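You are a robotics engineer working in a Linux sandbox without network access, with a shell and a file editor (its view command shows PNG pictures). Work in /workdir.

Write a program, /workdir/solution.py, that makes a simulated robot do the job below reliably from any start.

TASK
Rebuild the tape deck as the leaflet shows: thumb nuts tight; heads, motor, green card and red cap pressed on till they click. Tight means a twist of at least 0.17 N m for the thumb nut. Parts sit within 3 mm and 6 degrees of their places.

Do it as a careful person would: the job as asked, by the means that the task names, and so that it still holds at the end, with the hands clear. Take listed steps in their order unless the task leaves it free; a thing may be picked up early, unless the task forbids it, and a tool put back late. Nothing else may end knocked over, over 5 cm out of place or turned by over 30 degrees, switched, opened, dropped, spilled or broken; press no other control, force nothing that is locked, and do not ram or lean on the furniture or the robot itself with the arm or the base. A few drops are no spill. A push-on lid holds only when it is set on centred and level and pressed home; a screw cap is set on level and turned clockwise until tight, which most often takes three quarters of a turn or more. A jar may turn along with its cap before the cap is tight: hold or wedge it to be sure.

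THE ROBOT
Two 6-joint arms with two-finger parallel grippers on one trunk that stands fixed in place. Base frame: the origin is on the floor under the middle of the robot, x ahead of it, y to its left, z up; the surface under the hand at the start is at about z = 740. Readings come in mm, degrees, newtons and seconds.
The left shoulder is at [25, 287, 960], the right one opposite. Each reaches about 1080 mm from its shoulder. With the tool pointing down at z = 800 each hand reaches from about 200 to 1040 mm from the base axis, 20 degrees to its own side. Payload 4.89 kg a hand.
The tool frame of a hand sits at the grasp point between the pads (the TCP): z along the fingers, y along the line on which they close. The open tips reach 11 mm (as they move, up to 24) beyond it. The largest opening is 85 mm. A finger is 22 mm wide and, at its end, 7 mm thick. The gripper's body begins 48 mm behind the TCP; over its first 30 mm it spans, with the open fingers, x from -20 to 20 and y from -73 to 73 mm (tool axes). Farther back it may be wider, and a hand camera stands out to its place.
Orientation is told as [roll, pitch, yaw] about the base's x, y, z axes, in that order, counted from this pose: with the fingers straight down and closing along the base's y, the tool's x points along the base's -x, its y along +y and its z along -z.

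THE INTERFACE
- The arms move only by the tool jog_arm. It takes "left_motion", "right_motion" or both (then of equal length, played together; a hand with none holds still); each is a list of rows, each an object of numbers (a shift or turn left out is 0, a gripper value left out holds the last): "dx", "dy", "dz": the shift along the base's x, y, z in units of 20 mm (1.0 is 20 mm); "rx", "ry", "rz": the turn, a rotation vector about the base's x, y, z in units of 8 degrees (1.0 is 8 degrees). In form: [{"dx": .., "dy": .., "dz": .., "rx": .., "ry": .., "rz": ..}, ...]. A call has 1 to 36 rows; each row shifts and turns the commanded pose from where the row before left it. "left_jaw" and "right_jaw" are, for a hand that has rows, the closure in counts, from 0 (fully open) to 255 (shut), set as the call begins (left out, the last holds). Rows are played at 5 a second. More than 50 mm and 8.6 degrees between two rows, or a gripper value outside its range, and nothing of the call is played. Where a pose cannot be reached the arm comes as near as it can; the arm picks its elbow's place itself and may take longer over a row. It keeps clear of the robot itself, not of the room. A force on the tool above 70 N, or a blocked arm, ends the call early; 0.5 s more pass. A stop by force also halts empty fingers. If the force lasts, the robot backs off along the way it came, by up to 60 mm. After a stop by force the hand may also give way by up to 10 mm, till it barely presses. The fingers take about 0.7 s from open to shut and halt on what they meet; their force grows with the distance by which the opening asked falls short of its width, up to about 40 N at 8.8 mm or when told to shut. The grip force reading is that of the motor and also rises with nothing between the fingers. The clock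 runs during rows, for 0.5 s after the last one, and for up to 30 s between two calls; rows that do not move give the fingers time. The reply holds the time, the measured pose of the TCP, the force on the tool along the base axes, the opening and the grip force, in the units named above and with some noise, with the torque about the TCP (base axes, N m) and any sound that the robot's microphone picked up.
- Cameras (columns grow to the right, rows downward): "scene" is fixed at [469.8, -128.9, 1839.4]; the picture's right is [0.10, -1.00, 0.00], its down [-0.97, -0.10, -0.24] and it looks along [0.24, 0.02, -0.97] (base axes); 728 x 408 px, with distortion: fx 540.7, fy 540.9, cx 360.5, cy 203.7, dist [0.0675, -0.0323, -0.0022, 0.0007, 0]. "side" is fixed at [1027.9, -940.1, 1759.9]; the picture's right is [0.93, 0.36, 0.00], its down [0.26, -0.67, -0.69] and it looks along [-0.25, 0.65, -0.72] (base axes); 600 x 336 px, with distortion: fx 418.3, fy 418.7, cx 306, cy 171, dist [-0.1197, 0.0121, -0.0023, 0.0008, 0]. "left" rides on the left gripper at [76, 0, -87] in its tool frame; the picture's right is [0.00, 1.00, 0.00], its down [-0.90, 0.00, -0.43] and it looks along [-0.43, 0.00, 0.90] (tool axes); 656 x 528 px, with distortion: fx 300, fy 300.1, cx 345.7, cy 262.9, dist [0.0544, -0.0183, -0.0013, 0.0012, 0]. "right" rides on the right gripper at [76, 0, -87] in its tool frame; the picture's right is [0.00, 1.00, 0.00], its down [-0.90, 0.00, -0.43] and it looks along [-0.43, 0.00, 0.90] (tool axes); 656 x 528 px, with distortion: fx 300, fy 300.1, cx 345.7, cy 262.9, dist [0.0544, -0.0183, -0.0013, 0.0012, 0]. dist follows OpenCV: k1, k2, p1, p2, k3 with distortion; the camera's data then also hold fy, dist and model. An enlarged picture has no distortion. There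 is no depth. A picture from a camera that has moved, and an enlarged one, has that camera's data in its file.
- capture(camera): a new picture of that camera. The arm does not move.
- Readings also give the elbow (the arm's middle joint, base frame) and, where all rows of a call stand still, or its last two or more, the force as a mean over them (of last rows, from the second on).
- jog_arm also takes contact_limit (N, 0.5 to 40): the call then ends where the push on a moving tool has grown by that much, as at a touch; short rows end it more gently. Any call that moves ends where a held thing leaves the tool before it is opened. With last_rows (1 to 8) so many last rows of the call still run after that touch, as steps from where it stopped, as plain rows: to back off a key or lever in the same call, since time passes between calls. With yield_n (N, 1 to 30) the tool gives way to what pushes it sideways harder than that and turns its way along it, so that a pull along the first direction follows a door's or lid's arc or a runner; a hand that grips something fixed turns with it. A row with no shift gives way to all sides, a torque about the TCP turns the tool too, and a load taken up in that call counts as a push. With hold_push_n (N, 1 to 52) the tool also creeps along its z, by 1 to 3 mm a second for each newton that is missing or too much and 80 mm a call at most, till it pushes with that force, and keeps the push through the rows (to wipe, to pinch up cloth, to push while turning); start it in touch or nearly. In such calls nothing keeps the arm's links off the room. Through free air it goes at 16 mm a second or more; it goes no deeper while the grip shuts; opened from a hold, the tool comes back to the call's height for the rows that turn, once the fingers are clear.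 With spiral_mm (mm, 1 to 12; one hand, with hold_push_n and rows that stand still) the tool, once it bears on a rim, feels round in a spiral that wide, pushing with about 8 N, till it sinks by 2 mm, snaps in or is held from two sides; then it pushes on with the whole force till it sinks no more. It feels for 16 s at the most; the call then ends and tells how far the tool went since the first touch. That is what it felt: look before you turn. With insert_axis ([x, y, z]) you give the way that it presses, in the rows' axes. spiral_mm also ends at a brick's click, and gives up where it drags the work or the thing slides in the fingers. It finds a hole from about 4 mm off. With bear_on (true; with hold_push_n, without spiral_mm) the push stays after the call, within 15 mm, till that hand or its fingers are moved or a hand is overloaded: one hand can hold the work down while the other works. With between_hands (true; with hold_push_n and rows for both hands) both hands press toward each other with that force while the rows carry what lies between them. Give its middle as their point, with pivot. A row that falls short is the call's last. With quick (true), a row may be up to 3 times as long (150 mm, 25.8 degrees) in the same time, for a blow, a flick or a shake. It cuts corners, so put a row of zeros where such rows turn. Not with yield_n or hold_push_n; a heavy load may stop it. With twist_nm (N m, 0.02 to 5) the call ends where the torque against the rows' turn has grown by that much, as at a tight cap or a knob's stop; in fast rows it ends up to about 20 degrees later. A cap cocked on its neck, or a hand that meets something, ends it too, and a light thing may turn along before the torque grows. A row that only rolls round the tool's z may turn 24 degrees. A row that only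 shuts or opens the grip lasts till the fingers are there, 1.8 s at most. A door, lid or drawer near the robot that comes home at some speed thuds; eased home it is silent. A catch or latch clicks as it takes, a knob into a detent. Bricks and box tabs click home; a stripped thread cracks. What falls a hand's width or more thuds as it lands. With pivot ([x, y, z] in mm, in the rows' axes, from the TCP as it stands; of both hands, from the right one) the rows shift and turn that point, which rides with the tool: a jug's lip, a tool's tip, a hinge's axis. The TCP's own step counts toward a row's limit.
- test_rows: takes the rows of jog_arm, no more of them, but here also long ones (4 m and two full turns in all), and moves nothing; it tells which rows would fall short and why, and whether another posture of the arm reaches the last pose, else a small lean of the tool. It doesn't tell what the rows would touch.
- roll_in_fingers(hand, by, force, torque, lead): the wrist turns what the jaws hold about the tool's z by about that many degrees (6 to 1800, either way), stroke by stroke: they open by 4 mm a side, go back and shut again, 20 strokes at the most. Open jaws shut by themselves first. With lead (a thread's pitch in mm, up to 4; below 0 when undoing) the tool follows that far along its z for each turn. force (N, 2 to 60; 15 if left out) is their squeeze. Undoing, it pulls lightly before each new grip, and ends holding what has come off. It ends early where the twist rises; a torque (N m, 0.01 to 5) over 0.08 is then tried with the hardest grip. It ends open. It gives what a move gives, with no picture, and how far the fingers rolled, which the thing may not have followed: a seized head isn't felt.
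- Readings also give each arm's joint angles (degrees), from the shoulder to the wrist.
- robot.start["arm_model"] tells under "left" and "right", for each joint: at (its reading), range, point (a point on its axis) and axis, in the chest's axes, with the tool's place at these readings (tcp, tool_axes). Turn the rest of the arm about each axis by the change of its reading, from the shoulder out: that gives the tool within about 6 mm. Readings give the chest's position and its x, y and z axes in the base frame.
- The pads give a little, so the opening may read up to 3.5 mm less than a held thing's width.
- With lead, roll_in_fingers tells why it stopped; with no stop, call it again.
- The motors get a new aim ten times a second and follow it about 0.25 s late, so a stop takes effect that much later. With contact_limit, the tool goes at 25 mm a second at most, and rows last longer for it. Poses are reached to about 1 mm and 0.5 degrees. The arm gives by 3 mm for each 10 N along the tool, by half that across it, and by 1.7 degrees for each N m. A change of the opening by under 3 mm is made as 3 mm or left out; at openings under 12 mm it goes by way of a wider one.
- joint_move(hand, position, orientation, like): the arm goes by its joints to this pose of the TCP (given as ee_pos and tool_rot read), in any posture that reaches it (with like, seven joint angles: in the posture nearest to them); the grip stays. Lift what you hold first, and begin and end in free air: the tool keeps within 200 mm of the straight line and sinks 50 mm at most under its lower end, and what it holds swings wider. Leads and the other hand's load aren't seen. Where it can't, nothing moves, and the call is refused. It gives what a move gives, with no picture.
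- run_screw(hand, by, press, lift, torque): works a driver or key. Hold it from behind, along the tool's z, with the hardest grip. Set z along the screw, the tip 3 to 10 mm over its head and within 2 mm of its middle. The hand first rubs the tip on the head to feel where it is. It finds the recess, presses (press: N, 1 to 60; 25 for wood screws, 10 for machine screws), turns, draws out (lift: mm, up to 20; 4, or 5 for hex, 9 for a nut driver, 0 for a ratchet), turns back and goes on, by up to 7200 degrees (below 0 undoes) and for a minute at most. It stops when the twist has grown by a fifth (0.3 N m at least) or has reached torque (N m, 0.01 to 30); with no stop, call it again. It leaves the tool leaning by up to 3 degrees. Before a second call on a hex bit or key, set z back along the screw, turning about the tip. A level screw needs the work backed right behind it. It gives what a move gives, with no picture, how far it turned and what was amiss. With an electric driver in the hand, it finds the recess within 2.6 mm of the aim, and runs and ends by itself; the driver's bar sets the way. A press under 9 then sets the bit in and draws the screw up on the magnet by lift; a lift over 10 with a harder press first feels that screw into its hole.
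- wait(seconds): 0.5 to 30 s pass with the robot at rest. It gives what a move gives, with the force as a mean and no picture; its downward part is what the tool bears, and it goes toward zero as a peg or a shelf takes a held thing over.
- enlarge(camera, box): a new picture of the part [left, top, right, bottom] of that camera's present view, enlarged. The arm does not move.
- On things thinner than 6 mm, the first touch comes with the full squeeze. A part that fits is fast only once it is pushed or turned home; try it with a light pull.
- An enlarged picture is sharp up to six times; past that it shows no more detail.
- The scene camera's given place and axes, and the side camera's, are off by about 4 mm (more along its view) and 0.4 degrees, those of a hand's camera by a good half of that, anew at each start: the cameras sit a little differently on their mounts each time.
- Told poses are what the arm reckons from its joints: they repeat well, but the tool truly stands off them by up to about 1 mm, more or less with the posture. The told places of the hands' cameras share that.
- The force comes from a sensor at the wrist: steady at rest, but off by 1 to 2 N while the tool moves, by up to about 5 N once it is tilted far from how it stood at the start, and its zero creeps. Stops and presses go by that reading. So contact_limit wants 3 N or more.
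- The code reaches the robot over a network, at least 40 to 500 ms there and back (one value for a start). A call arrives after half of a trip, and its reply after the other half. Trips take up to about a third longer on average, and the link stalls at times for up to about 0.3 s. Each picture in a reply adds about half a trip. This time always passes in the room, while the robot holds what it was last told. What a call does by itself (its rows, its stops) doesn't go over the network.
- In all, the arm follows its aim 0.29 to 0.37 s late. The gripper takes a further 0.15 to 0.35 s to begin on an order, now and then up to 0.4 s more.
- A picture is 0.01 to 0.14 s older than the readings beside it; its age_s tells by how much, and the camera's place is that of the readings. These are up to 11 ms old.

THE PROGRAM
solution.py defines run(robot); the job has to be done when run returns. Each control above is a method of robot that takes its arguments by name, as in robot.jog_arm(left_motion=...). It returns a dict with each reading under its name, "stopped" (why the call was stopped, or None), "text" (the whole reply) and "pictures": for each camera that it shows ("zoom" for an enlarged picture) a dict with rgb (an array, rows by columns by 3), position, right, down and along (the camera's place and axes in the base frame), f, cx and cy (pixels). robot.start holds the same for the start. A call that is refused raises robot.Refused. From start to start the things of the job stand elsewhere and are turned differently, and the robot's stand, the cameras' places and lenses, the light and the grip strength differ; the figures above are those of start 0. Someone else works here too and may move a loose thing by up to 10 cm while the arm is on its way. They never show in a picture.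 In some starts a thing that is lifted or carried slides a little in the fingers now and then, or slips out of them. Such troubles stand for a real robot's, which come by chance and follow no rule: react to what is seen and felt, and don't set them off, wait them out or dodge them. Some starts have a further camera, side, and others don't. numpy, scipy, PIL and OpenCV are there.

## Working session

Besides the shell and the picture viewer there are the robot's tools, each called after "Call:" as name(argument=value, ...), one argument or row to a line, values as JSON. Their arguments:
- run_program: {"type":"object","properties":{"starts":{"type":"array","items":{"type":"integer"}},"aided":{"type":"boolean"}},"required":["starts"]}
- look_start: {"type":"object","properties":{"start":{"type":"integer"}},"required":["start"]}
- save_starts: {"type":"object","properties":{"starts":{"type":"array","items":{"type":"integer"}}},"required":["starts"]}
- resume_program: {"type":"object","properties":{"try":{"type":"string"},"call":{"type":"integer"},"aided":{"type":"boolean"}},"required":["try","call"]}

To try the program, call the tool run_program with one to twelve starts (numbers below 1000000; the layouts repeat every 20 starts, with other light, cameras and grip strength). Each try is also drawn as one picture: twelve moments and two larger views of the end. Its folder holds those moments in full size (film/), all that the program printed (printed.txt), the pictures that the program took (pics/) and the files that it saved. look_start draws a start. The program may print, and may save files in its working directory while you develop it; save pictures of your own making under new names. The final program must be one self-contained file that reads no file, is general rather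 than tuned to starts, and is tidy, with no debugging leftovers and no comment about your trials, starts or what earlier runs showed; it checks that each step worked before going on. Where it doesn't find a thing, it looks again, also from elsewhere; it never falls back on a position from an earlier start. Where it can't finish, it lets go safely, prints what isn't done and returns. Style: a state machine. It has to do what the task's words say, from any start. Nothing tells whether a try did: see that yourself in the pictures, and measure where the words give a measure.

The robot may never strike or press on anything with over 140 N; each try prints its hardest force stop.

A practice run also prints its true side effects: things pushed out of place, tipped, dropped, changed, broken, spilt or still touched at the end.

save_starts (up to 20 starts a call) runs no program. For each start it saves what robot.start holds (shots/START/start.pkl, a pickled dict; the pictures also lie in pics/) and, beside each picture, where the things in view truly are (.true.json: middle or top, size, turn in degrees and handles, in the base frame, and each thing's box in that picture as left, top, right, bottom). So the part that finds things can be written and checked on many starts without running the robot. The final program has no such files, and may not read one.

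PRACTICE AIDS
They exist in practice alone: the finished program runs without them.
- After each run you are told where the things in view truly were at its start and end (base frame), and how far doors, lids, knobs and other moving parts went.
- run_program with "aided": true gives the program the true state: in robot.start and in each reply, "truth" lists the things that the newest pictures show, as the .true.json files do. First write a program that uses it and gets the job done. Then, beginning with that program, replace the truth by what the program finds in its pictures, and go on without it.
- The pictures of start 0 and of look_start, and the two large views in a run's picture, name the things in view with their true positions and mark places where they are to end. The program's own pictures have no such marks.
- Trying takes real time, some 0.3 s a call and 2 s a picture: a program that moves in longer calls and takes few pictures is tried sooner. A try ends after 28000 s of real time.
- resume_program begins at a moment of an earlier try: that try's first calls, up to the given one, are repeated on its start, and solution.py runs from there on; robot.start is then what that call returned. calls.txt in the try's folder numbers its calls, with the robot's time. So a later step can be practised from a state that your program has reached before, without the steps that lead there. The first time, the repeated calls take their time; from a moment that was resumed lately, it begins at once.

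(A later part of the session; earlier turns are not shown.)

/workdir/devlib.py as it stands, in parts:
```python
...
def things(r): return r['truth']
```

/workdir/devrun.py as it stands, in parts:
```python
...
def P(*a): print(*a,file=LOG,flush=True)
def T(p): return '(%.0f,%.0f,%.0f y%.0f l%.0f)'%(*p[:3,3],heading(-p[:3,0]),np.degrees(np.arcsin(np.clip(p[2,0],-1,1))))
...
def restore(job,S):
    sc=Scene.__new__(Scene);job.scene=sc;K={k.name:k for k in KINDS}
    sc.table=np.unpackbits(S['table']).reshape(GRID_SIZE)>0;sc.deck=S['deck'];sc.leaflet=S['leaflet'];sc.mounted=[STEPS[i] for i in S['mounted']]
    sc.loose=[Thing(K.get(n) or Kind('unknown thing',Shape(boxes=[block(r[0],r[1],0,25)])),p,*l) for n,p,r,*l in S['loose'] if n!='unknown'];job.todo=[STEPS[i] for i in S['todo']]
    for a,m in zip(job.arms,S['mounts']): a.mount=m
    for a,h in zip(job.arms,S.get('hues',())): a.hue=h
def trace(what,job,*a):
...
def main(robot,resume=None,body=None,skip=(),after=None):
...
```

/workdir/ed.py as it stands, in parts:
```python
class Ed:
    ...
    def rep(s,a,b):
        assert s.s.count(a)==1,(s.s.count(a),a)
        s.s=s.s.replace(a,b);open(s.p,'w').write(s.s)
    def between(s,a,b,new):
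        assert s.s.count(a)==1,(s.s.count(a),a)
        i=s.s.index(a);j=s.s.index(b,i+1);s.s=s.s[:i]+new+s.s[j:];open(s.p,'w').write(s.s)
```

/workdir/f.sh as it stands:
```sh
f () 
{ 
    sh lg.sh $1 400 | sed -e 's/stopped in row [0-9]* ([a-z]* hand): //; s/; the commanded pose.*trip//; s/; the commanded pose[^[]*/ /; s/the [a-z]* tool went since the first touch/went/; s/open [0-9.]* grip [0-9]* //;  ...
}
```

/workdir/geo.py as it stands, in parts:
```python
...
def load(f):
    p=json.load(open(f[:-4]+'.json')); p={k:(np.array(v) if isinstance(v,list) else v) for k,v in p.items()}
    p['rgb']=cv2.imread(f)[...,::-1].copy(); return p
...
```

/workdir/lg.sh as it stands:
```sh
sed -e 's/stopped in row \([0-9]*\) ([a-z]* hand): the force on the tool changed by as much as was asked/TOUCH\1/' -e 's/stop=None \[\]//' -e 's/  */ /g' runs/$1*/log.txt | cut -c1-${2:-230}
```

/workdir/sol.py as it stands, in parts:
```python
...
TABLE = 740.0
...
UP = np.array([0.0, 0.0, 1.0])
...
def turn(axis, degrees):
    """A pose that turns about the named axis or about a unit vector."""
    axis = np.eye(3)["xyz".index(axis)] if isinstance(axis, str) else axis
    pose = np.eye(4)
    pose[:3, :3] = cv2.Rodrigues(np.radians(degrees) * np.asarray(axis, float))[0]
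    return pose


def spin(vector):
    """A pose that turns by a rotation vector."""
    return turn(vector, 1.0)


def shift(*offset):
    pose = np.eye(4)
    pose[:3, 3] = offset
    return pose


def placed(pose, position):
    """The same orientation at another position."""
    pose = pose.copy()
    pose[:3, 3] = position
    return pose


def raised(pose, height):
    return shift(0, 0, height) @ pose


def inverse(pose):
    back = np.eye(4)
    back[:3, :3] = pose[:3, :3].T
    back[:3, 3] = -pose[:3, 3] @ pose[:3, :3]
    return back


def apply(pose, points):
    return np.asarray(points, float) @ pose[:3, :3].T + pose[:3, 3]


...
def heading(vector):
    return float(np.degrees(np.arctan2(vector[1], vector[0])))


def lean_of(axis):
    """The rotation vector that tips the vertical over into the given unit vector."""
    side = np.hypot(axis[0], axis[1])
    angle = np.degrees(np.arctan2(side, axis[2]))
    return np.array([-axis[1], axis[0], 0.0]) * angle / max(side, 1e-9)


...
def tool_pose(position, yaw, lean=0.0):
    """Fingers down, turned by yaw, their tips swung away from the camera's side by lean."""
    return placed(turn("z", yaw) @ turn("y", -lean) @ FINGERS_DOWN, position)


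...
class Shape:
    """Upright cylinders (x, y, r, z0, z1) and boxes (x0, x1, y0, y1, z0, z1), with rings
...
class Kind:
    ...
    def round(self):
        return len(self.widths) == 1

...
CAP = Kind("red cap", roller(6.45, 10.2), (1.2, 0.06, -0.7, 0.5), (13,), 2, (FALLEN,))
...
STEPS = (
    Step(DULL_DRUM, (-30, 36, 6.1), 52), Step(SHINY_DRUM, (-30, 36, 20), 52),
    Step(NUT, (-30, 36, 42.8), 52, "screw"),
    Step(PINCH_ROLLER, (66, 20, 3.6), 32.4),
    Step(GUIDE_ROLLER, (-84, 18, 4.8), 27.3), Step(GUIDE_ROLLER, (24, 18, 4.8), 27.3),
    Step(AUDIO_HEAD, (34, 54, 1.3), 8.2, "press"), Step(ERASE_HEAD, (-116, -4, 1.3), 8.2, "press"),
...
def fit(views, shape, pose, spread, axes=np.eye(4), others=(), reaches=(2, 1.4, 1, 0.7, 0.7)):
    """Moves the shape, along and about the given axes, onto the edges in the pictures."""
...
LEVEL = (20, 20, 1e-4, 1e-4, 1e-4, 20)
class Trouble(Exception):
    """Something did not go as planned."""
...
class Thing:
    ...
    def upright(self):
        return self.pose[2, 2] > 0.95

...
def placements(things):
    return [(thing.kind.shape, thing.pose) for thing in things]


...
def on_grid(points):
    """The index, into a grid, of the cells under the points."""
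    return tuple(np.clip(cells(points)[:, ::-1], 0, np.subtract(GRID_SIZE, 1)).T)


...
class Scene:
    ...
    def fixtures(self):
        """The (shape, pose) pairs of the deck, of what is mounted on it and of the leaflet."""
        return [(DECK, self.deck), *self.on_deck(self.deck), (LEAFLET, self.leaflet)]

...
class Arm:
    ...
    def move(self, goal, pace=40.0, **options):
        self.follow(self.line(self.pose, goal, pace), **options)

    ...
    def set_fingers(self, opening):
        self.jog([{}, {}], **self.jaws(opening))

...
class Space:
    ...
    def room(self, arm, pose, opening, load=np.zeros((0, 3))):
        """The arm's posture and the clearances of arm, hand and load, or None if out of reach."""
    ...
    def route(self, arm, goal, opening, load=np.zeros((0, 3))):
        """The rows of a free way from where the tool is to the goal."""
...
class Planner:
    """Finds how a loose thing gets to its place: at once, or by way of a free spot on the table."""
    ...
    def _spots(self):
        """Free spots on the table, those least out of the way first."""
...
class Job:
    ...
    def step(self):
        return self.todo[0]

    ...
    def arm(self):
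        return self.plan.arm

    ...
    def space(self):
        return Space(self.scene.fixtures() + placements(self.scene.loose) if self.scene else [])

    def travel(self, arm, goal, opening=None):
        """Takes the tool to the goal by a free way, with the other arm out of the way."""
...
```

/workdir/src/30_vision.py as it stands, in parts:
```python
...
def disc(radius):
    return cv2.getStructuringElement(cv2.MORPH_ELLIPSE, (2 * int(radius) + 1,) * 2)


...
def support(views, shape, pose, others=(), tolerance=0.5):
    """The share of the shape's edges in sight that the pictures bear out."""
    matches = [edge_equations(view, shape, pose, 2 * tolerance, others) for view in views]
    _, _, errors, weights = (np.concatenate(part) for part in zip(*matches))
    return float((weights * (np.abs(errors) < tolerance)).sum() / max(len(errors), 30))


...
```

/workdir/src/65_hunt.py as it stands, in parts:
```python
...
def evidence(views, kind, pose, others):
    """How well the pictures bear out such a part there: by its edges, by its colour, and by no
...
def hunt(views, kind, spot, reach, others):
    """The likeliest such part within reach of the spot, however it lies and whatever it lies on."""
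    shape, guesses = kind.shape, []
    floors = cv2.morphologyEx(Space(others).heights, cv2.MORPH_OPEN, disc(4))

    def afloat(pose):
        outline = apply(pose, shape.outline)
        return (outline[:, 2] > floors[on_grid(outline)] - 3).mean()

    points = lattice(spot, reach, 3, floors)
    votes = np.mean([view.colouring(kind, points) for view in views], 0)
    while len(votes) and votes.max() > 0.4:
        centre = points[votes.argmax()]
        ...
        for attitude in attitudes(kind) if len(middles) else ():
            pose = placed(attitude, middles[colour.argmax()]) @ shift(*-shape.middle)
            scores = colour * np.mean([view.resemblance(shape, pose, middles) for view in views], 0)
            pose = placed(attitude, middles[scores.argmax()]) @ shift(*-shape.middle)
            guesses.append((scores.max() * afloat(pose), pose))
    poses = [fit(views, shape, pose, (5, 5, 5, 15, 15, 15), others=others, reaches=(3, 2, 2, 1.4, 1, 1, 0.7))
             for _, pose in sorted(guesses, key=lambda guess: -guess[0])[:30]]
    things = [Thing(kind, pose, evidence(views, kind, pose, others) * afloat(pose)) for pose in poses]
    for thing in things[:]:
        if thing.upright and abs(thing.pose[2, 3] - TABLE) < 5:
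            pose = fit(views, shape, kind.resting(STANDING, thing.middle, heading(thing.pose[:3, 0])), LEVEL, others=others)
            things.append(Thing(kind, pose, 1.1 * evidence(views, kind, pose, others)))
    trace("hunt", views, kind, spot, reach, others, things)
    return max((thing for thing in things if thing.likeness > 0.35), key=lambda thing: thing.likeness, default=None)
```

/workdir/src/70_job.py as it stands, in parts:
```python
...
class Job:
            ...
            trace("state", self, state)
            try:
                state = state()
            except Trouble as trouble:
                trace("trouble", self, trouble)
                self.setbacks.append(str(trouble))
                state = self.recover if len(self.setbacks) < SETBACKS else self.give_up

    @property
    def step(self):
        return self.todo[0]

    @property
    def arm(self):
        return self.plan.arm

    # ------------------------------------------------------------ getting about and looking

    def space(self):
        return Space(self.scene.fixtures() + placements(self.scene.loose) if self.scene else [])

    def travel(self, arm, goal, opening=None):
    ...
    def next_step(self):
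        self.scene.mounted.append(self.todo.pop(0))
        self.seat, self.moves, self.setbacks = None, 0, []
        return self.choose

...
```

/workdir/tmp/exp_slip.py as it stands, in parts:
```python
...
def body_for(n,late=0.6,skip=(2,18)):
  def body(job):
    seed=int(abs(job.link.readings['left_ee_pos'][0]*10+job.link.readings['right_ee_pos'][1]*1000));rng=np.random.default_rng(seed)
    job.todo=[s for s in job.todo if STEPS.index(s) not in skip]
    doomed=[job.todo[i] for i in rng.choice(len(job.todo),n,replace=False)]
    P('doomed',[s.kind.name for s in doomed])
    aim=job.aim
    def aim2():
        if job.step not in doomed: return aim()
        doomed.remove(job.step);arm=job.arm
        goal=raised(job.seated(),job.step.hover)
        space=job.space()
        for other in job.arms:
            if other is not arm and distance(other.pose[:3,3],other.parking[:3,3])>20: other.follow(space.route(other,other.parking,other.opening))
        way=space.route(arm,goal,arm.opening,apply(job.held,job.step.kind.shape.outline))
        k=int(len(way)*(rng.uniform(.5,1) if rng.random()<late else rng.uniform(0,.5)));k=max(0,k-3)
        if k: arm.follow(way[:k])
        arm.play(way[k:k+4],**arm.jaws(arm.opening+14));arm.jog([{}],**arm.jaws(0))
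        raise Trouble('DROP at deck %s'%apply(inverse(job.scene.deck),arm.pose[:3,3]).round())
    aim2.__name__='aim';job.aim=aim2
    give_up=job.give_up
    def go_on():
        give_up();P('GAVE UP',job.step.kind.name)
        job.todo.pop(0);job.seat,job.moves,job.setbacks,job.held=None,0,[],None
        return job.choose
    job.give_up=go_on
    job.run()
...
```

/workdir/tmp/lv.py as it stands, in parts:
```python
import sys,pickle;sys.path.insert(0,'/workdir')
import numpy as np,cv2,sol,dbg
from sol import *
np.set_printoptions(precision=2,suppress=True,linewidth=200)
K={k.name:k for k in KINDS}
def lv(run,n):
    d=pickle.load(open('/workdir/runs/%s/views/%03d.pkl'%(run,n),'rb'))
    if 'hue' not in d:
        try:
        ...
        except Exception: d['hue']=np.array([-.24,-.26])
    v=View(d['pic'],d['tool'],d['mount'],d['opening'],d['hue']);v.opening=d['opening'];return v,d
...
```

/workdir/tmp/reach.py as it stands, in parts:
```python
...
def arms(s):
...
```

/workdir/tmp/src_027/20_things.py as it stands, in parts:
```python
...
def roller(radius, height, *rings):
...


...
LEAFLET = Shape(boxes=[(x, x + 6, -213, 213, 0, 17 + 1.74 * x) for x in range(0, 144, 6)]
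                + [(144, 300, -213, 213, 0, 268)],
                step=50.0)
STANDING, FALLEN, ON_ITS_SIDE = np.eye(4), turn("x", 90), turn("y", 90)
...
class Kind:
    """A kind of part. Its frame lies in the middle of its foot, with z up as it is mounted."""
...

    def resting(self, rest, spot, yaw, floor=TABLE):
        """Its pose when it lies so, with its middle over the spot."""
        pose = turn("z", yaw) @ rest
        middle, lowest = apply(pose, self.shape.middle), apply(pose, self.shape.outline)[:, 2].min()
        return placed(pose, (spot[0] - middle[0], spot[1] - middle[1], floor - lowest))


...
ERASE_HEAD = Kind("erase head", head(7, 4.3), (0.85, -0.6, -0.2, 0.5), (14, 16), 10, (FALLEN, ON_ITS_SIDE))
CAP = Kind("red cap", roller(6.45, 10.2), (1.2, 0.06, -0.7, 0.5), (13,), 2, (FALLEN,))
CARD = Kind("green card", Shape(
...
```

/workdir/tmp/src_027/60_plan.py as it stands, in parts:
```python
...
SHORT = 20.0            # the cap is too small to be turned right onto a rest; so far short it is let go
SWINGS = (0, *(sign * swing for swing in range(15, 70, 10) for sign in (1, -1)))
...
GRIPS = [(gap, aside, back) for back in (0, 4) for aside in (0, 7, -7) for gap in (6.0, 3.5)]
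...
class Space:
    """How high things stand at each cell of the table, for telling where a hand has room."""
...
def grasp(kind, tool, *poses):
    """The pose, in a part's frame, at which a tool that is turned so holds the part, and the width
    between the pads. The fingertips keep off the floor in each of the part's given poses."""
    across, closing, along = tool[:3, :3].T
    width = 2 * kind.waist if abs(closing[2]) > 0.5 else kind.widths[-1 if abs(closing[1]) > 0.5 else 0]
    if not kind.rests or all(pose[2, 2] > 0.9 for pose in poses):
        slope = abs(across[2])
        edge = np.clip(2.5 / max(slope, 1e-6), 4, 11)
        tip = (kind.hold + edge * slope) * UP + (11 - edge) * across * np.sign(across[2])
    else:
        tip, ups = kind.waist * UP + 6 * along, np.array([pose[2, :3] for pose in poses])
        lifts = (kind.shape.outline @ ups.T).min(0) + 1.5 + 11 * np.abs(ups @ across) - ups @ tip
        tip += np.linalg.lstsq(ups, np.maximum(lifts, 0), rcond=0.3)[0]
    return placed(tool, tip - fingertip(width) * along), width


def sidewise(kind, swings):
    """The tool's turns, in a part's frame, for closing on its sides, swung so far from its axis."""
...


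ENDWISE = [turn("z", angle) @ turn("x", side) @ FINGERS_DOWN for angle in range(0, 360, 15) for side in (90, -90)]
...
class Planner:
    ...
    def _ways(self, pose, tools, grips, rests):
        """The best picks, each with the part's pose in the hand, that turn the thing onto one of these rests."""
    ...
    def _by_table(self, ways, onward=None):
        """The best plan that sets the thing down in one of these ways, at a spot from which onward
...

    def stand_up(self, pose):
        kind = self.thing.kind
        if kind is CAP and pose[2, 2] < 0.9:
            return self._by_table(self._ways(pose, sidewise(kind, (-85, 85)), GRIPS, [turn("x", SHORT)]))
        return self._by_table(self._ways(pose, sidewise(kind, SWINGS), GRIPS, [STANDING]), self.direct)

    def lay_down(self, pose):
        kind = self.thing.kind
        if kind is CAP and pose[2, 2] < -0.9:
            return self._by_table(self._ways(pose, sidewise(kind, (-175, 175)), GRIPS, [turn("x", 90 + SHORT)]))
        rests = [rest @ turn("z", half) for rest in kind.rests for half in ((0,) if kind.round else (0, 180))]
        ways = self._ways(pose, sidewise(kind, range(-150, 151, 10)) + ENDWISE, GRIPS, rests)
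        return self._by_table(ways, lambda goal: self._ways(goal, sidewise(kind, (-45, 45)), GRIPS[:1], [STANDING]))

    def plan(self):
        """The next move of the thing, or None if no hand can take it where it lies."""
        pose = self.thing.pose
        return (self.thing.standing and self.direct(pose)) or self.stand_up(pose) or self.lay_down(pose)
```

View /workdir/tmp/o.png

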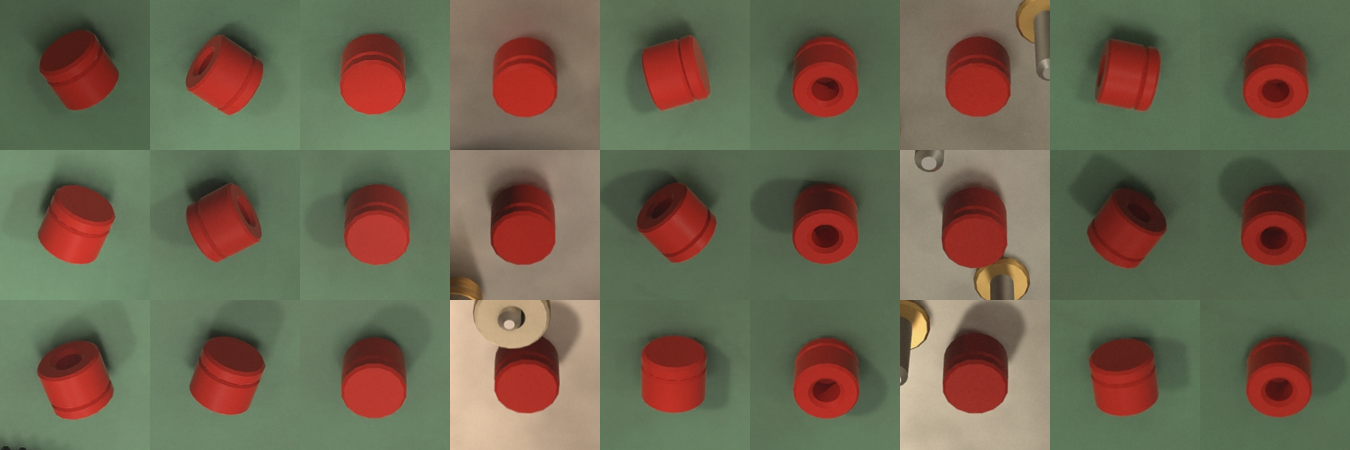

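```bash
cd /workdir && cat > tmp/t_cap2.py <<'EOF'
import sys;sys.path.insert(0,'/workdir/tmp')
from lv import *
cases=[('028_start62',132,(728,274,746),(-.24,-.97,-.05)),('028_start62',137,(724,150,747),(.87,.5,.03)),('028_start62',142,(750,150,745),(0,0,1)),('028_start64',121,(719,24,770),(0,0,1)),('028_start64',126,(723,153,747),(.86,-.51,.03)),('028_start64',131,(722,151,745),(0,0,-1)),('028_start66',136,(635,-13,769),(0,0,1)),('028_start66',141,(524,28,746),(.52,-.86,0)),('028_start66',146,(524,26,745),(0,0,-1))]
D=[]
for run,n,p,ax in cases:
    vs=[lv(run,n+i)[0] for i in range(3)];ax=np.array(ax,float);ax/=np.linalg.norm(ax)
    R=turn('x',180) if ax[2]<-.99 else spin(lean_of(ax))
    pose=placed(R,p)@shift(0,0,-5.1);pose=fit(vs,CAP.shape,pose,(5,5,5,15,15,15));D.append((vs,pose))
flip=shift(0,0,10.2)@turn('x',180)
def sc(rings):
    sh=Shape([(0,0,6.45,0,10.2)],rings=rings,step=.6)
    return np.array([[np.mean([support([v],sh,p@f) for v in vs]) for f in (np.eye(4),flip)] for vs,p in D])
for rings in ([],[(0,0,2.6,0)],[(0,0,3.2,0)],[(0,0,6.45,6.6)],[(0,0,6.45,7)],[(0,0,6.45,7.4)],[(0,0,6.45,7.8)],[(0,0,6.45,8.2)],[(0,0,2.6,0),(0,0,6.45,7.4)],[(0,0,2.6,0),(0,0,3.2,0),(0,0,6.45,7),(0,0,6.45,7.8)]):
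    s=sc(rings);print(rings,'\n   ',s.max(1),s[:,0]-s[:,1])
EOF
python3 tmp/t_cap2.py
```

```text
[] 
    [0.77 0.99 1.   0.92 0.93 0.91 0.98 0.93 0.97] [-0.  0.  0.  0.  0.  0. -0. -0.  0.]
[(0, 0, 2.6, 0)] 
    [0.73 0.97 1.   0.92 0.93 0.91 0.98 0.91 0.97] [ 0.04  0.04  0.16  0.15 -0.08 -0.01  0.16 -0.03  0.  ]
[(0, 0, 3.2, 0)] 
    [0.73 0.99 1.   0.92 0.91 0.91 0.98 0.9  0.97] [ 0.06  0.06  0.19  0.18 -0.07 -0.03  0.19 -0.02 -0.04]
[(0, 0, 6.45, 6.6)] 
    [0.73 0.91 0.97 0.91 0.87 0.88 0.96 0.88 0.94] [ 0.07  0.07  0.11  0.1  -0.08  0.08  0.11 -0.09  0.1 ]
[(0, 0, 6.45, 7)] 
    [0.75 0.97 0.97 0.91 0.92 0.9  0.96 0.92 0.94] [ 0.1   0.13  0.11  0.09 -0.13  0.1   0.1  -0.14  0.1 ]
[(0, 0, 6.45, 7.4)] 
    [0.79 0.97 0.97 0.91 0.93 0.9  0.96 0.92 0.94] [ 0.13  0.13  0.1   0.09 -0.14  0.11  0.1  -0.14  0.1 ]
[(0, 0, 6.45, 7.8)] 
    [0.78 0.95 0.98 0.91 0.93 0.9  0.96 0.93 0.95] [ 0.13  0.12  0.1   0.07 -0.14  0.08  0.08 -0.14  0.1 ]
[(0, 0, 6.45, 8.2)] 
    [0.73 0.94 0.97 0.91 0.89 0.9  0.96 0.89 0.93] [ 0.08  0.1   0.07  0.02 -0.1   0.06  0.06 -0.1   0.08]
[(0, 0, 2.6, 0), (0, 0, 6.45, 7.4)] 
    [0.76 0.95 0.97 0.91 0.93 0.89 0.96 0.91 0.95] [ 0.16  0.16  0.22  0.2  -0.18  0.1   0.21 -0.16  0.11]
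[(0, 0, 2.6, 0), (0, 0, 3.2, 0), (0, 0, 6.45, 7), (0, 0, 6.45, 7.8)] 
    [0.72 0.94 0.96 0.9  0.91 0.87 0.94 0.89 0.92] [ 0.22  0.26  0.34  0.31 -0.28  0.13  0.33 -0.25  0.15]
```

```bash
cd /workdir && . ./f.sh; grep -n "70 N\|above 70\|force" runs/028_start65/log.txt | cut -c1-300 | head; grep -n -B12 -A6 "15.9 w" runs/028_start65/log.txt | cut -c1-260; grep -n "no hand can\|GAVE" runs/028*/log.txt | cut -c1-120
```

```text
32:   lowered off [ 0.06  0.09  0.19  0.08 -0.27  0.1 ] open 23.9 grip 34 F [-1.1, 1.2, 0.6] M [-0.13, -0.11, 0.02] stop=stopped in row 15 (left hand): the force on the tool changed by as much as was asked; the commanded pose now lies on the row's line, as far along as the tool got []
54:   lowered off [ 0.21 -0.12  0.17  0.09  0.04 -0.2 ] open 38.0 grip 34 F [0.2, -0.3, 1.3] M [0.0, 0.01, 0.02] stop=stopped in row 12 (right hand): the force on the tool changed by as much as was asked; the commanded pose now lies on the row's line, as far along as the tool got []
76:   lowered off [ 0.63 -0.22  0.38  0.03 -0.1   0.22] open 16.8 grip 34 F [0.2, 0.0, 1.7] M [0.04, -0.01, 0.02] stop=stopped in row 11 (right hand): the force on the tool changed by as much as was asked; the commanded pose now lies on the row's line, as far along as the tool got []
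101:   gripped open 0.0 grip 24 F [2.7, -1.6, 4.0] M [0.18, 0.36, -0.36] stop=stopped in row 1 (right hand): the force on the tool passed its limit at 70 N (the readings are from after the stop); the commanded pose is now the measured one ['stops so far: 1, the hardest at 70 N']
102:  TROUBLE the fingers missed the guide roller open 0.0 grip 24 F [2.7, -1.6, 4.0] M [0.18, 0.36, -0.36] stop=stopped in row 1 (right hand): the force on the tool passed its limit at 70 N (the readings are from after the stop); the commanded pose is now the measured one ['stops so far: 1, the har
111:   gripped open 12.9 grip 34 F [-0.6, 0.7, 1.7] M [-0.14, 0.05, 0.0] stop=None ['stops so far: 1, the hardest at 70 N']
113:   lifted open 12.9 grip 34 F [-0.9, 1.2, 0.8] M [-0.19, -0.01, -0.08] stop=None ['stops so far: 1, the hardest at 70 N']
116:   put open 12.9 grip 34 F [1.4, -0.7, 2.4] M [0.08, 0.12, -0.04] stop=stopped in row 6 (right hand): the force on the tool changed by as much as was asked; the commanded pose now lies on the row's line, as far along as the tool got ['stops so far: 1, the hardest at 70 N']
122:   gripped open 12.9 grip 34 F [-0.1, 0.0, 0.7] M [-0.01, -0.02, 0.01] stop=None ['stops so far: 1, the hardest at 70 N']
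124:   lifted open 12.9 grip 33 F [0.2, -0.2, 0.1] M [0.02, 0.04, 0.0] stop=None ['stops so far: 1, the hardest at 70 N']
88-   gripped open 12.9 grip 34 F [0.1, -0.2, 0.8] M [0.02, 0.01, 0.03] stop=None []
89-  #39 held [ 0.76  0.15 29.6 ] change [-0.09 -0.1   0.   -0.   -0.    0.  ] support 0.88 [0.36 0.88]
90-   lifted open 12.9 grip 34 F [0.0, -0.4, 0.3] M [0.05, 0.0, -0.01] stop=None []
91-== aim [guide roller] call 121 t=207 real=179
92-  TROUBLE DROP at deck [-130.   57.  101.] open 0.0 grip 27 F [-0.1, -0.2, 0.2] M [0.03, -0.02, 0.02] stop=None []
93-== recover [guide roller] call 124 t=212 real=183
94-== search [guide roller] call 126 t=216 real=185
95-  #40 [('guide rol', 0.91), ('audio hea_', 0.94), ('thumb nut', 0.89), ('motor_', 0.81), ('bridge ba', 0.9), ('guide rol_', 0.94), ('thumb nut', 0.88)]
96-== choose [guide roller] call 128 t=219 real=188
97-== inspect [guide roller] call 128 t=219 real=188
98-  #41 hunt [ 653. -327.  746.] [0.97 0.25 0.  ] 0.89 | [ 653. -327.  746.] [-0.97 -0.25 -0.  ] 0.89 | [ 654. -328.  748.] [-0.87 -0.4   0.28] 0.58
99-== pick [guide roller] call 134 t=235 real=203
100:  plan right 15.9 w13 (668,-323,772 y14 l55) (703,-338,766 y30 l-35) aside
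101-   gripped open 0.0 grip 24 F [2.7, -1.6, 4.0] M [0.18, 0.36, -0.36] stop=stopped in row 1 (right hand): the force on the tool passed its limit at 70 N (the readings are from after the stop); the commanded pose is now the measured one ['stops so far: 1, th
102-  TROUBLE the fingers missed the guide roller open 0.0 grip 24 F [2.7, -1.6, 4.0] M [0.18, 0.36, -0.36] stop=stopped in row 1 (right hand): the force on the tool passed its limit at 70 N (the readings are from after the stop); the commanded pose is now the
103-== recover [guide roller] call 138 t=250 real=211
104-== search [guide roller] call 140 t=254 real=213
105-  #44 [('idler gea', 0.72), ('bridge ba', 0.9), ('guide rol_', 0.88), ('thumb nut', 0.9), ('thumb nut', 0.9), ('motor_', 0.84)]
106-== choose [guide roller] call 142 t=258 real=217
runs/028_start62/log.txt:45:  TROUBLE no hand can take the dull drum half where it lies open 85.2 grip 0 F [1.6, -0.2, -
runs/028_start62/log.txt:52:  TROUBLE no hand can take the dull drum half where it lies open 85.2 grip 0 F [1.1, 0.2, -0
runs/028_start62/log.txt:59:  TROUBLE no hand can take the dull drum half where it lies open 85.2 grip 0 F [0.1, -0.3, -
runs/028_start62/log.txt:61:GAVE UP dull drum half
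runs/028_start63/log.txt:408:  TROUBLE no hand can take the motor where it lies open 84.8 grip 0 F [-0.6, -0.9, -1.1] M 
runs/028_start63/log.txt:410:GAVE UP motor
runs/028_start63/log.txt:525:GAVE UP white reel table
runs/028_start63/log.txt:605:  TROUBLE no hand can take the large cam gear where it lies open 85.2 grip 0 F [-0.2, -0.7,
runs/028_start63/log.txt:607:GAVE UP large cam gear
runs/028_start64/log.txt:409:GAVE UP red cap
runs/028_start65/log.txt:490:  TROUBLE no hand can take the white reel table where it lies open 85.1 grip 0 F [0.0, -0.4
runs/028_start65/log.txt:497:  TROUBLE no hand can take the white reel table where it lies open 85.1 grip 0 F [0.1, -0.5
runs/028_start65/log.txt:504:  TROUBLE no hand can take the white reel table where it lies open 85.1 grip 0 F [0.0, -0.6
runs/028_start65/log.txt:511:  TROUBLE no hand can take the white reel table where it lies open 85.1 grip 0 F [0.0, -0.6
runs/028_start65/log.txt:513:GAVE UP white reel table
runs/028_start66/log.txt:440:GAVE UP red cap
```

```bash
cd /workdir && cat > tmp/e2.py <<'EOF'
import sys;sys.path.insert(0,'/workdir')
from ed import Ed
e=Ed('src/20_things.py')
e.rep('''CAP = Kind("red cap", roller(6.45, 10.2), (1.2, 0.06, -0.7, 0.5), (13,), 2, (FALLEN,))''',
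'''CAP = Kind("red cap", Shape([(0, 0, 6.45, 0, 10.2)], step=0.6,
                            rings=[(0, 0, 2.6, 0), (0, 0, 3.2, 0), (0, 0, 6.45, 7.1), (0, 0, 6.45, 7.7)]),
           (1.2, 0.06, -0.7, 0.5), (13,), 2, (FALLEN,))''')
e.rep('''    def resting(self''','''    @property
    def wheel(self):
        """Whether it is a disc with a hub."""
        return self.round and not self.rests

    def resting(self''')
e=Ed('src/65_hunt.py')
e.rep('''    floors = cv2.morphologyEx(Space(others).heights, cv2.MORPH_OPEN, disc(4))
''','''    steep = [(LEAFLET, raised(pose, 100)) for other, pose in others if other is LEAFLET]     # nothing stays on it
    floors = cv2.morphologyEx(Space(others + steep).heights, cv2.MORPH_OPEN, disc(4))
''')
e.between('''    for thing in things[:]:''','''thing.likeness, default=None)''','''    trace("hunt", views, kind, spot, reach, others, things)
    best = max(things, key=lambda thing: thing.likeness + 0.05 * thing.upright, default=None)
    if best and best.upright and abs(best.pose[2, 3] - TABLE) < 5:
        pose = fit(views, shape, kind.resting(STANDING, best.middle, heading(best.pose[:3, 0])), LEVEL, others=others)
        if evidence(views, kind, pose, others) > 0.9 * best.likeness:
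            best.pose = pose
    return best if best and best.likeness > 0.35 else None
@@''')
e.rep("@@thing.likeness, default=None)\n","")
e=Ed('src/60_plan.py')
e.between('''    if not kind.rests or all(pose[2, 2] > 0.9 for pose in poses):''','''        lifts =''','''    middle, overturned = kind.waist, any(pose[2, 2] < 0.3 for pose in poses)
    if kind.wheel and overturned:
        _, _, radius, _, thickness = kind.shape.cylinders[0]
        width, middle = 2 * radius + 1, thickness / 2
    if not (kind.rests or overturned) or all(pose[2, 2] > 0.9 for pose in poses):
        slope = abs(across[2])
        edge = np.clip(2.5 / max(slope, 1e-6), 4, 11)
        tip = (kind.hold + edge * slope) * UP + (11 - edge) * across * np.sign(across[2])
    else:
        tip, ups = middle * UP + 6 * along, np.array([pose[2, :3] for pose in poses])
''')
e.between('''    def stand_up(self, pose):''','''    def plan(self):''','''    def stand_up(self, pose):
        """A move that leaves the thing upright. The cap, which is small, and an overturned wheel
        cannot be turned that far; they are set on their edge, so that they tip the rest of the way."""
        kind = self.thing.kind
        if kind is CAP and pose[2, 2] < 0.9:
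            return self._by_table(self._ways(pose, sidewise(kind, (-85, 85)), GRIPS, [turn("x", SHORT)]))
        for tilt in (45, 53, 61, 68) if kind.wheel and pose[2, 2] < 0.3 else ():
            swings = [sign * (tilt + lean) for lean in (45, 49, 53) for sign in (1, -1)]
            plan = self._by_table(self._ways(pose, sidewise(kind, swings), GRIPS[:2], [turn("x", tilt)]))
            if plan:
                return plan
        return self._by_table(self._ways(pose, sidewise(kind, SWINGS), GRIPS, [STANDING]), self.direct)

    def lay_down(self, pose):
        """A move that leaves the thing lying where it can be stood up."""
        kind = self.thing.kind
        if kind is CAP and pose[2, 2] < -0.9:
            return self._by_table(self._ways(pose, sidewise(kind, (-175, 175)), GRIPS, [turn("x", 90 + SHORT)]))
        if kind.wheel:
            return self._by_table(self._ways(pose, sidewise(kind, range(120, 241, 10)), GRIPS, [turn("x", 180)]))
        rests = [rest @ turn("z", half) for rest in kind.rests for half in ((0,) if kind.round else (0, 180))]
        ways = self._ways(pose, sidewise(kind, range(-150, 151, 10)) + ENDWISE, GRIPS, rests)
        return self._by_table(ways, lambda goal: self._ways(goal, sidewise(kind, (-45, 45)), GRIPS[:1], [STANDING]))

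''')
e=Ed('src/70_job.py')
e.rep("self.seat, self.moves, self.setbacks = None, 0, []","self.seat, self.moves, self.leads, self.setbacks = None, 0, [], []")
EOF
python3 tmp/e2.py && sh build.sh && tail -22 src/65_hunt.py && cat tmp/pl3.py
```

```text
    votes = np.mean([view.colouring(kind, points) for view in views], 0)
    while len(votes) and votes.max() > 0.4:
        centre = points[votes.argmax()]
        votes[np.abs(points - centre)[:, :2].max(1) < 21] = 0
        middles = lattice(centre, 24, max(1.0, shape.radius / 16), floors)
        colour = np.sqrt(np.mean([view.colouring(kind, middles) for view in views], 0))
        middles, colour = middles[colour > 0.6], colour[colour > 0.6]
        for attitude in attitudes(kind) if len(middles) else ():
            pose = placed(attitude, middles[colour.argmax()]) @ shift(*-shape.middle)
            scores = colour * np.mean([view.resemblance(shape, pose, middles) for view in views], 0)
            pose = placed(attitude, middles[scores.argmax()]) @ shift(*-shape.middle)
            guesses.append((scores.max() * afloat(pose), pose))
    poses = [fit(views, shape, pose, (5, 5, 5, 15, 15, 15), others=others, reaches=(3, 2, 2, 1.4, 1, 1, 0.7))
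             for _, pose in sorted(guesses, key=lambda guess: -guess[0])[:30]]
    things = [Thing(kind, pose, evidence(views, kind, pose, others) * afloat(pose)) for pose in poses]
    trace("hunt", views, kind, spot, reach, others, things)
    best = max(things, key=lambda thing: thing.likeness + 0.05 * thing.upright, default=None)
    if best and best.upright and abs(best.pose[2, 3] - TABLE) < 5:
        pose = fit(views, shape, kind.resting(STANDING, best.middle, heading(best.pose[:3, 0])), LEVEL, others=others)
        if evidence(views, kind, pose, others) > 0.9 * best.likeness:
            best.pose = pose
    return best if best and best.likeness > 0.35 else None
import sys,time,pickle;sys.path[:0]=['/workdir','/workdir/tmp']
import devrun
from sol import *
from reach import arms
def desc(p):
    return '%s %.1f w%.0f %s>%s'%(p.arm.name[0],p.cost,p.width,devrun.T(p.pick),devrun.T(p.put))
class J: pass
rng=np.random.default_rng(int(sys.argv[1]));mode=sys.argv[2]
j=J();j.arms=arms(0);devrun.restore(j,pickle.load(open('/workdir/runs/020_start5%s/ck/53.pkl'%sys.argv[1][0],'rb')));sc=j.scene
for st in j.todo:
    t=[t for t in sc.loose if t.kind is st.kind][0];k=t.kind;sc.loose.remove(t)
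    sp=Space(sc.fixtures()+placements(sc.loose))
    rests={'inv':[turn('x',180)],'deck':[STANDING,*k.rests],'lie':k.rests}[mode] 
    for rest in rests if (k.rests or mode=='deck') and k is not BAR else []:
        for tr in range(500):
            if mode=='deck': pose=k.resting(rest,apply(sc.deck,(rng.uniform(-130,130),rng.uniform(-90,90),0)),rng.uniform(0,360),764)
            else: pose=k.resting(rest,(rng.uniform(500,930),rng.uniform(-420,420)),rng.uniform(0,360))
            o=apply(pose,k.shape.outline);pts=np.vstack([o,(o+o.mean(0))/2,o.mean(0)])
            if sp.heights[on_grid(pts)].max()<o[:,2].min()+.1: break
        else: print(k.name,'no room');continue
        q=Thing(k,pose,1);out=[];t0=time.time()
        for n in range(4):
            p=Planner(sc,j.arms,q,st).plan()
            if not p: out.append('NONE '+str(q.middle.round()));break
            if p.mounts: out.append('ok');break
            out.append(desc(p) if len(sys.argv)>3 else '%.0f'%p.cost);q.pose=p.put@inverse(p.pick)@q.pose
            if k is CAP: q.pose=k.resting(STANDING if q.pose[2,2]>.9 else FALLEN,q.middle,heading(q.pose[:3,2])+90)
        print('  ',st.kind.name,round(rest[2,2]),'%.1fs'%(time.time()-t0),' | '.join(out))
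    sc.mounted.append(st)
```

```bash
cd /workdir && cat > tmp/pl4.py <<'EOF'
import sys,time,pickle;sys.path[:0]=['/workdir','/workdir/tmp']
import devrun
from sol import *
from reach import arms
def desc(p):
    return '%s %.1f w%.0f %s>%s'%(p.arm.name[0],p.cost,p.width,devrun.T(p.pick),devrun.T(p.put))
class J: pass
rng=np.random.default_rng(int(sys.argv[1]))
j=J();j.arms=arms(0);devrun.restore(j,pickle.load(open('/workdir/runs/020_start5%s/ck/53.pkl'%sys.argv[1][0],'rb')));sc=j.scene
for st in j.todo:
    t=[t for t in sc.loose if t.kind is st.kind][0];k=t.kind;sc.loose.remove(t)
    sp=Space(sc.fixtures()+placements(sc.loose))
    (_,_,R,_,th),(_,_,r,_,h)=k.shape.cylinders if k.wheel else np.ones((2,5))
    for mode in ('hub','tilt','deck') if k.wheel else []:
        rest=turn('x',180 if mode!='tilt' else 180-np.degrees(np.arctan2(h-th,R-r)))
        for tr in range(500):
            if mode=='deck': pose=k.resting(rest,apply(sc.deck,(rng.uniform(-130,130),rng.uniform(-90,90),0)),rng.uniform(0,360),764)
            else: pose=k.resting(rest,(rng.uniform(500,930),rng.uniform(-420,420)),rng.uniform(0,360))
            o=apply(pose,k.shape.outline);pts=np.vstack([o,(o+o.mean(0))/2,o.mean(0)])
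            if (sp.heights[on_grid(pts)]<pts[:,2]+.1).all(): break
        else: print(k.name,'no room');continue
        q=Thing(k,pose,1);out=[];t0=time.time()
        for n in range(3):
            p=Planner(sc,j.arms,q,st).plan()
            if not p: out.append('NONE '+str(q.middle.round()));break
            q.pose=p.put@inverse(p.pick)@q.pose;tilt=np.degrees(np.arccos(q.pose[2,2]));out.append(desc(p)+' tilt %.0f'%tilt)
            if tilt<80: break
        print('  ',st.kind.name,mode,'%.1fs'%(time.time()-t0),' | '.join(out),flush=True)
    sc.mounted.append(st)
EOF
(timeout 500 python3 tmp/pl4.py 11 > tmp/o1.txt 2>&1 & timeout 500 python3 tmp/pl4.py 21 > tmp/o2.txt 2>&1; wait); cat tmp/o1.txt tmp/o2.txt
```

```text
   dull drum half hub 0.2s r 10.6 w63 (522,-292,762 y19 l66)>(886,-250,777 y-0 l-53) tilt 61
   dull drum half tilt 0.1s r 10.3 w63 (789,-196,766 y-42 l58)>(888,-250,774 y-0 l-49) tilt 45
   dull drum half deck 0.1s r 12.2 w63 (849,-84,786 y-74 l66)>(886,-250,777 y-0 l-53) tilt 61
   shiny drum half hub 0.2s r 10.7 w63 (596,-402,761 y-78 l66)>(614,-468,777 y-30 l-53) tilt 61
   shiny drum half tilt 0.1s r 12.6 w63 (643,-29,772 y53 l-45)>(900,-262,774 y-90 l53) tilt 45
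   shiny drum half deck 0.1s r 13.0 w63 (743,-41,785 y141 l66)>(887,-250,777 y-0 l-53) tilt 61
   black reel table hub 0.1s l 9.9 w48 (581,414,764 y-15 l66)>(581,325,771 y-0 l-53) tilt 61
   black reel table tilt 0.1s r 6.4 w48 (798,-378,769 y-78 l44)>(809,-375,769 y-0 l-45) tilt 45
   black reel table deck 0.1s l 9.9 w48 (688,122,788 y105 l66)>(584,109,771 y-30 l-53) tilt 61
   idler gear hub 0.3s r 8.5 w38 (607,-158,761 y-12 l63)>(632,-200,769 y-0 l-49) tilt 68
   idler gear tilt 0.2s l 9.2 w38 (920,374,769 y40 l20)>(883,350,769 y-0 l-49) tilt 68
   idler gear deck 2.2s r 1.2 w38 (746,21,793 y14 l0)>(600,100,769 y45 l-0) tilt 180 | l 8.2 w38 (600,86,761 y-90 l63)>(585,109,769 y-30 l-49) tilt 68
   white reel table hub 0.2s r 10.0 w48 (530,-364,764 y-5 l66)>(631,-200,771 y-0 l-53) tilt 61
   white reel table tilt 0.1s l 5.5 w48 (601,290,769 y-3 l-44)>(641,250,769 y-0 l45) tilt 45
   white reel table deck 0.3s r 13.1 w48 (862,-80,790 y-66 l59)>(584,91,772 y30 l-53) tilt 68
   small gear hub 0.2s r 8.3 w26 (776,-314,762 y-65 l63)>(756,-225,765 y-0 l-49) tilt 68
   small gear tilt 0.2s l 10.0 w26 (841,336,769 y-3 l-3)>(783,240,765 y60 l49) tilt 68
   small gear deck 0.3s l 10.7 w26 (738,129,787 y-16 l-59)>(610,83,764 y-60 l53) tilt 68
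   large cam gear hub 0.1s r 9.8 w52 (929,-312,760 y-92 l66)>(834,-225,772 y-0 l-53) tilt 61
   large cam gear tilt 0.1s r 7.2 w52 (649,-374,766 y43 l-48)>(688,-283,768 y-30 l53) tilt 45
   large cam gear deck 0.2s l 9.8 w52 (711,136,784 y80 l66)>(586,108,772 y-30 l-53) tilt 61
   dull drum half hub 0.2s r 10.4 w63 (794,-264,762 y-73 l66)>(611,-250,777 y-0 l-53) tilt 61
   dull drum half tilt 0.1s r 10.0 w63 (921,-248,767 y-143 l54)>(937,-175,774 y-0 l-53) tilt 45
   dull drum half deck 0.2s r 10.8 w63 (594,13,786 y-69 l66)>(611,-225,777 y-0 l-53) tilt 61
   shiny drum half hub 0.2s r 9.7 w63 (598,-276,761 y6 l66)>(612,-250,777 y-0 l-53) tilt 61
   shiny drum half tilt 0.1s r 7.4 w63 (624,-410,772 y-21 l49)>(613,-250,774 y-0 l-49) tilt 45
   shiny drum half deck 0.2s l 10.3 w63 (573,226,785 y20 l66)>(589,443,777 y30 l-53) tilt 61
   black reel table hub 0.2s l 9.3 w48 (656,329,764 y38 l66)>(606,325,771 y-0 l-53) tilt 61
   black reel table tilt 0.1s r 7.7 w48 (788,-384,770 y-27 l40)>(658,-125,768 y-0 l-49) tilt 45
   black reel table deck 0.2s r 10.2 w48 (600,88,788 y125 l66)>(609,-134,771 y30 l-53) tilt 61
   idler gear hub 0.3s r 8.7 w38 (692,-215,761 y-41 l63)>(660,-184,769 y30 l-49) tilt 68
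   idler gear tilt 0.1s r 8.3 w38 (842,-411,768 y-41 l35)>(734,-225,767 y-0 l-49) tilt 53
   idler gear deck 0.3s r 9.4 w38 (605,54,785 y133 l63)>(466,210,769 y60 l-49) tilt 68
   white reel table hub 1.6s l 1.5 w48 (796,118,773 y-9 l0)>(625,325,773 y15 l-0) tilt 180 | l 9.0 w48 (634,334,764 y45 l66)>(606,325,771 y-0 l-53) tilt 61
   white reel table tilt 0.1s r 14.5 w48 (811,-407,770 y-168 l-37)>(709,-140,767 y-60 l53) tilt 45
   white reel table deck 0.3s r 9.3 w48 (738,-0,790 y-79 l59)>(681,-125,772 y-0 l-53) tilt 68
   small gear hub 1.4s r 1.3 w26 (827,-325,770 y-1 l0)>(700,-125,770 y-0 l-0) tilt 180 | r 8.0 w26 (712,-137,762 y-45 l63)>(681,-125,765 y0 l-49) tilt 68
   small gear tilt 0.1s r 4.6 w26 (659,-358,767 y-27 l29)>(635,-300,765 y-0 l-45) tilt 45
   small gear deck 2.6s l 1.2 w26 (643,78,794 y7 l0)>(625,-125,770 y-30 l-0) tilt 180 | r 7.9 w26 (641,-129,762 y-15 l63)>(609,-134,765 y30 l-49) tilt 68
   large cam gear hub 0.2s r 10.2 w52 (833,-402,760 y77 l66)>(659,-150,772 y-0 l-53) tilt 61
   large cam gear tilt 0.1s r 7.4 w52 (746,-372,766 y5 l-48)>(688,-208,768 y-30 l53) tilt 45
   large cam gear deck 0.2s l 13.8 w52 (612,57,784 y133 l66)>(584,-125,772 y-0 l-53) tilt 61
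```

```bash
cd /workdir && cat > tmp/exp_flip.py <<'EOF'
import devrun
from devrun import *
def body_for(steps,leans=(98,)):
  def body(job):
    seed=int(abs(job.link.readings['left_ee_pos'][0]*10+job.link.readings['right_ee_pos'][1]*1000));rng=np.random.default_rng(seed)
    job.todo=[s for s in job.todo if STEPS.index(s) in steps]
    doomed=list(job.todo)
    aim=job.aim
    def aim2():
        if job.step not in doomed: return aim()
        doomed.remove(job.step);arm=job.arm;lean=rng.choice(leans)
        pl=Planner(job.scene,job.arms,job.plan.thing,job.step);space=job.space();best=None
        for c,spot in pl._spots()[:60]:
            for yaw in range(0,360,30):
              for h in (75,95,115,135,155):
                g=tool_pose((*spot,TABLE+h),yaw,lean);r=space.room(arm,g,60)
                if r and r[2]>8:
                    try: way=space.route(arm,g,60,apply(job.held,job.step.kind.shape.outline))
                    except Trouble: continue
                    if best is None or h+c*10<best[0]: best=(h+c*10,g)
                    break
            if best and best[0]<110+c*10: break
        g=best[1];job.travel(arm,g);p=(arm.pose@job.held)[:3,3]
        arm.set_fingers(85);job.held=None;job.fallen.add(job.step.kind);job.leads.append((p,130))
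        arm.move(raised(arm.pose,80));job.travel(arm,tool_pose(arm.pose[:3,3],0))
        raise Trouble('FLIP at %s'%T(g))
    aim2.__name__='aim';job.aim=aim2
    give_up=job.give_up
    def go_on():
        give_up();P('GAVE UP',job.step.kind.name)
        job.todo.pop(0);job.seat,job.moves,job.setbacks,job.held=None,0,[],None
        return job.choose
    job.give_up=go_on
    job.run()
  return body
EOF
cat > solution.py <<'EOF'
import sys; sys.path[:0]=['/workdir','/workdir/tmp']
import devrun,exp_flip,sol
sol.SETBACKS=6
def run(robot): devrun.main(robot,body=exp_flip.body_for((0,1,11,12,13,14,15)))
EOF
```

```text
(no output)
```

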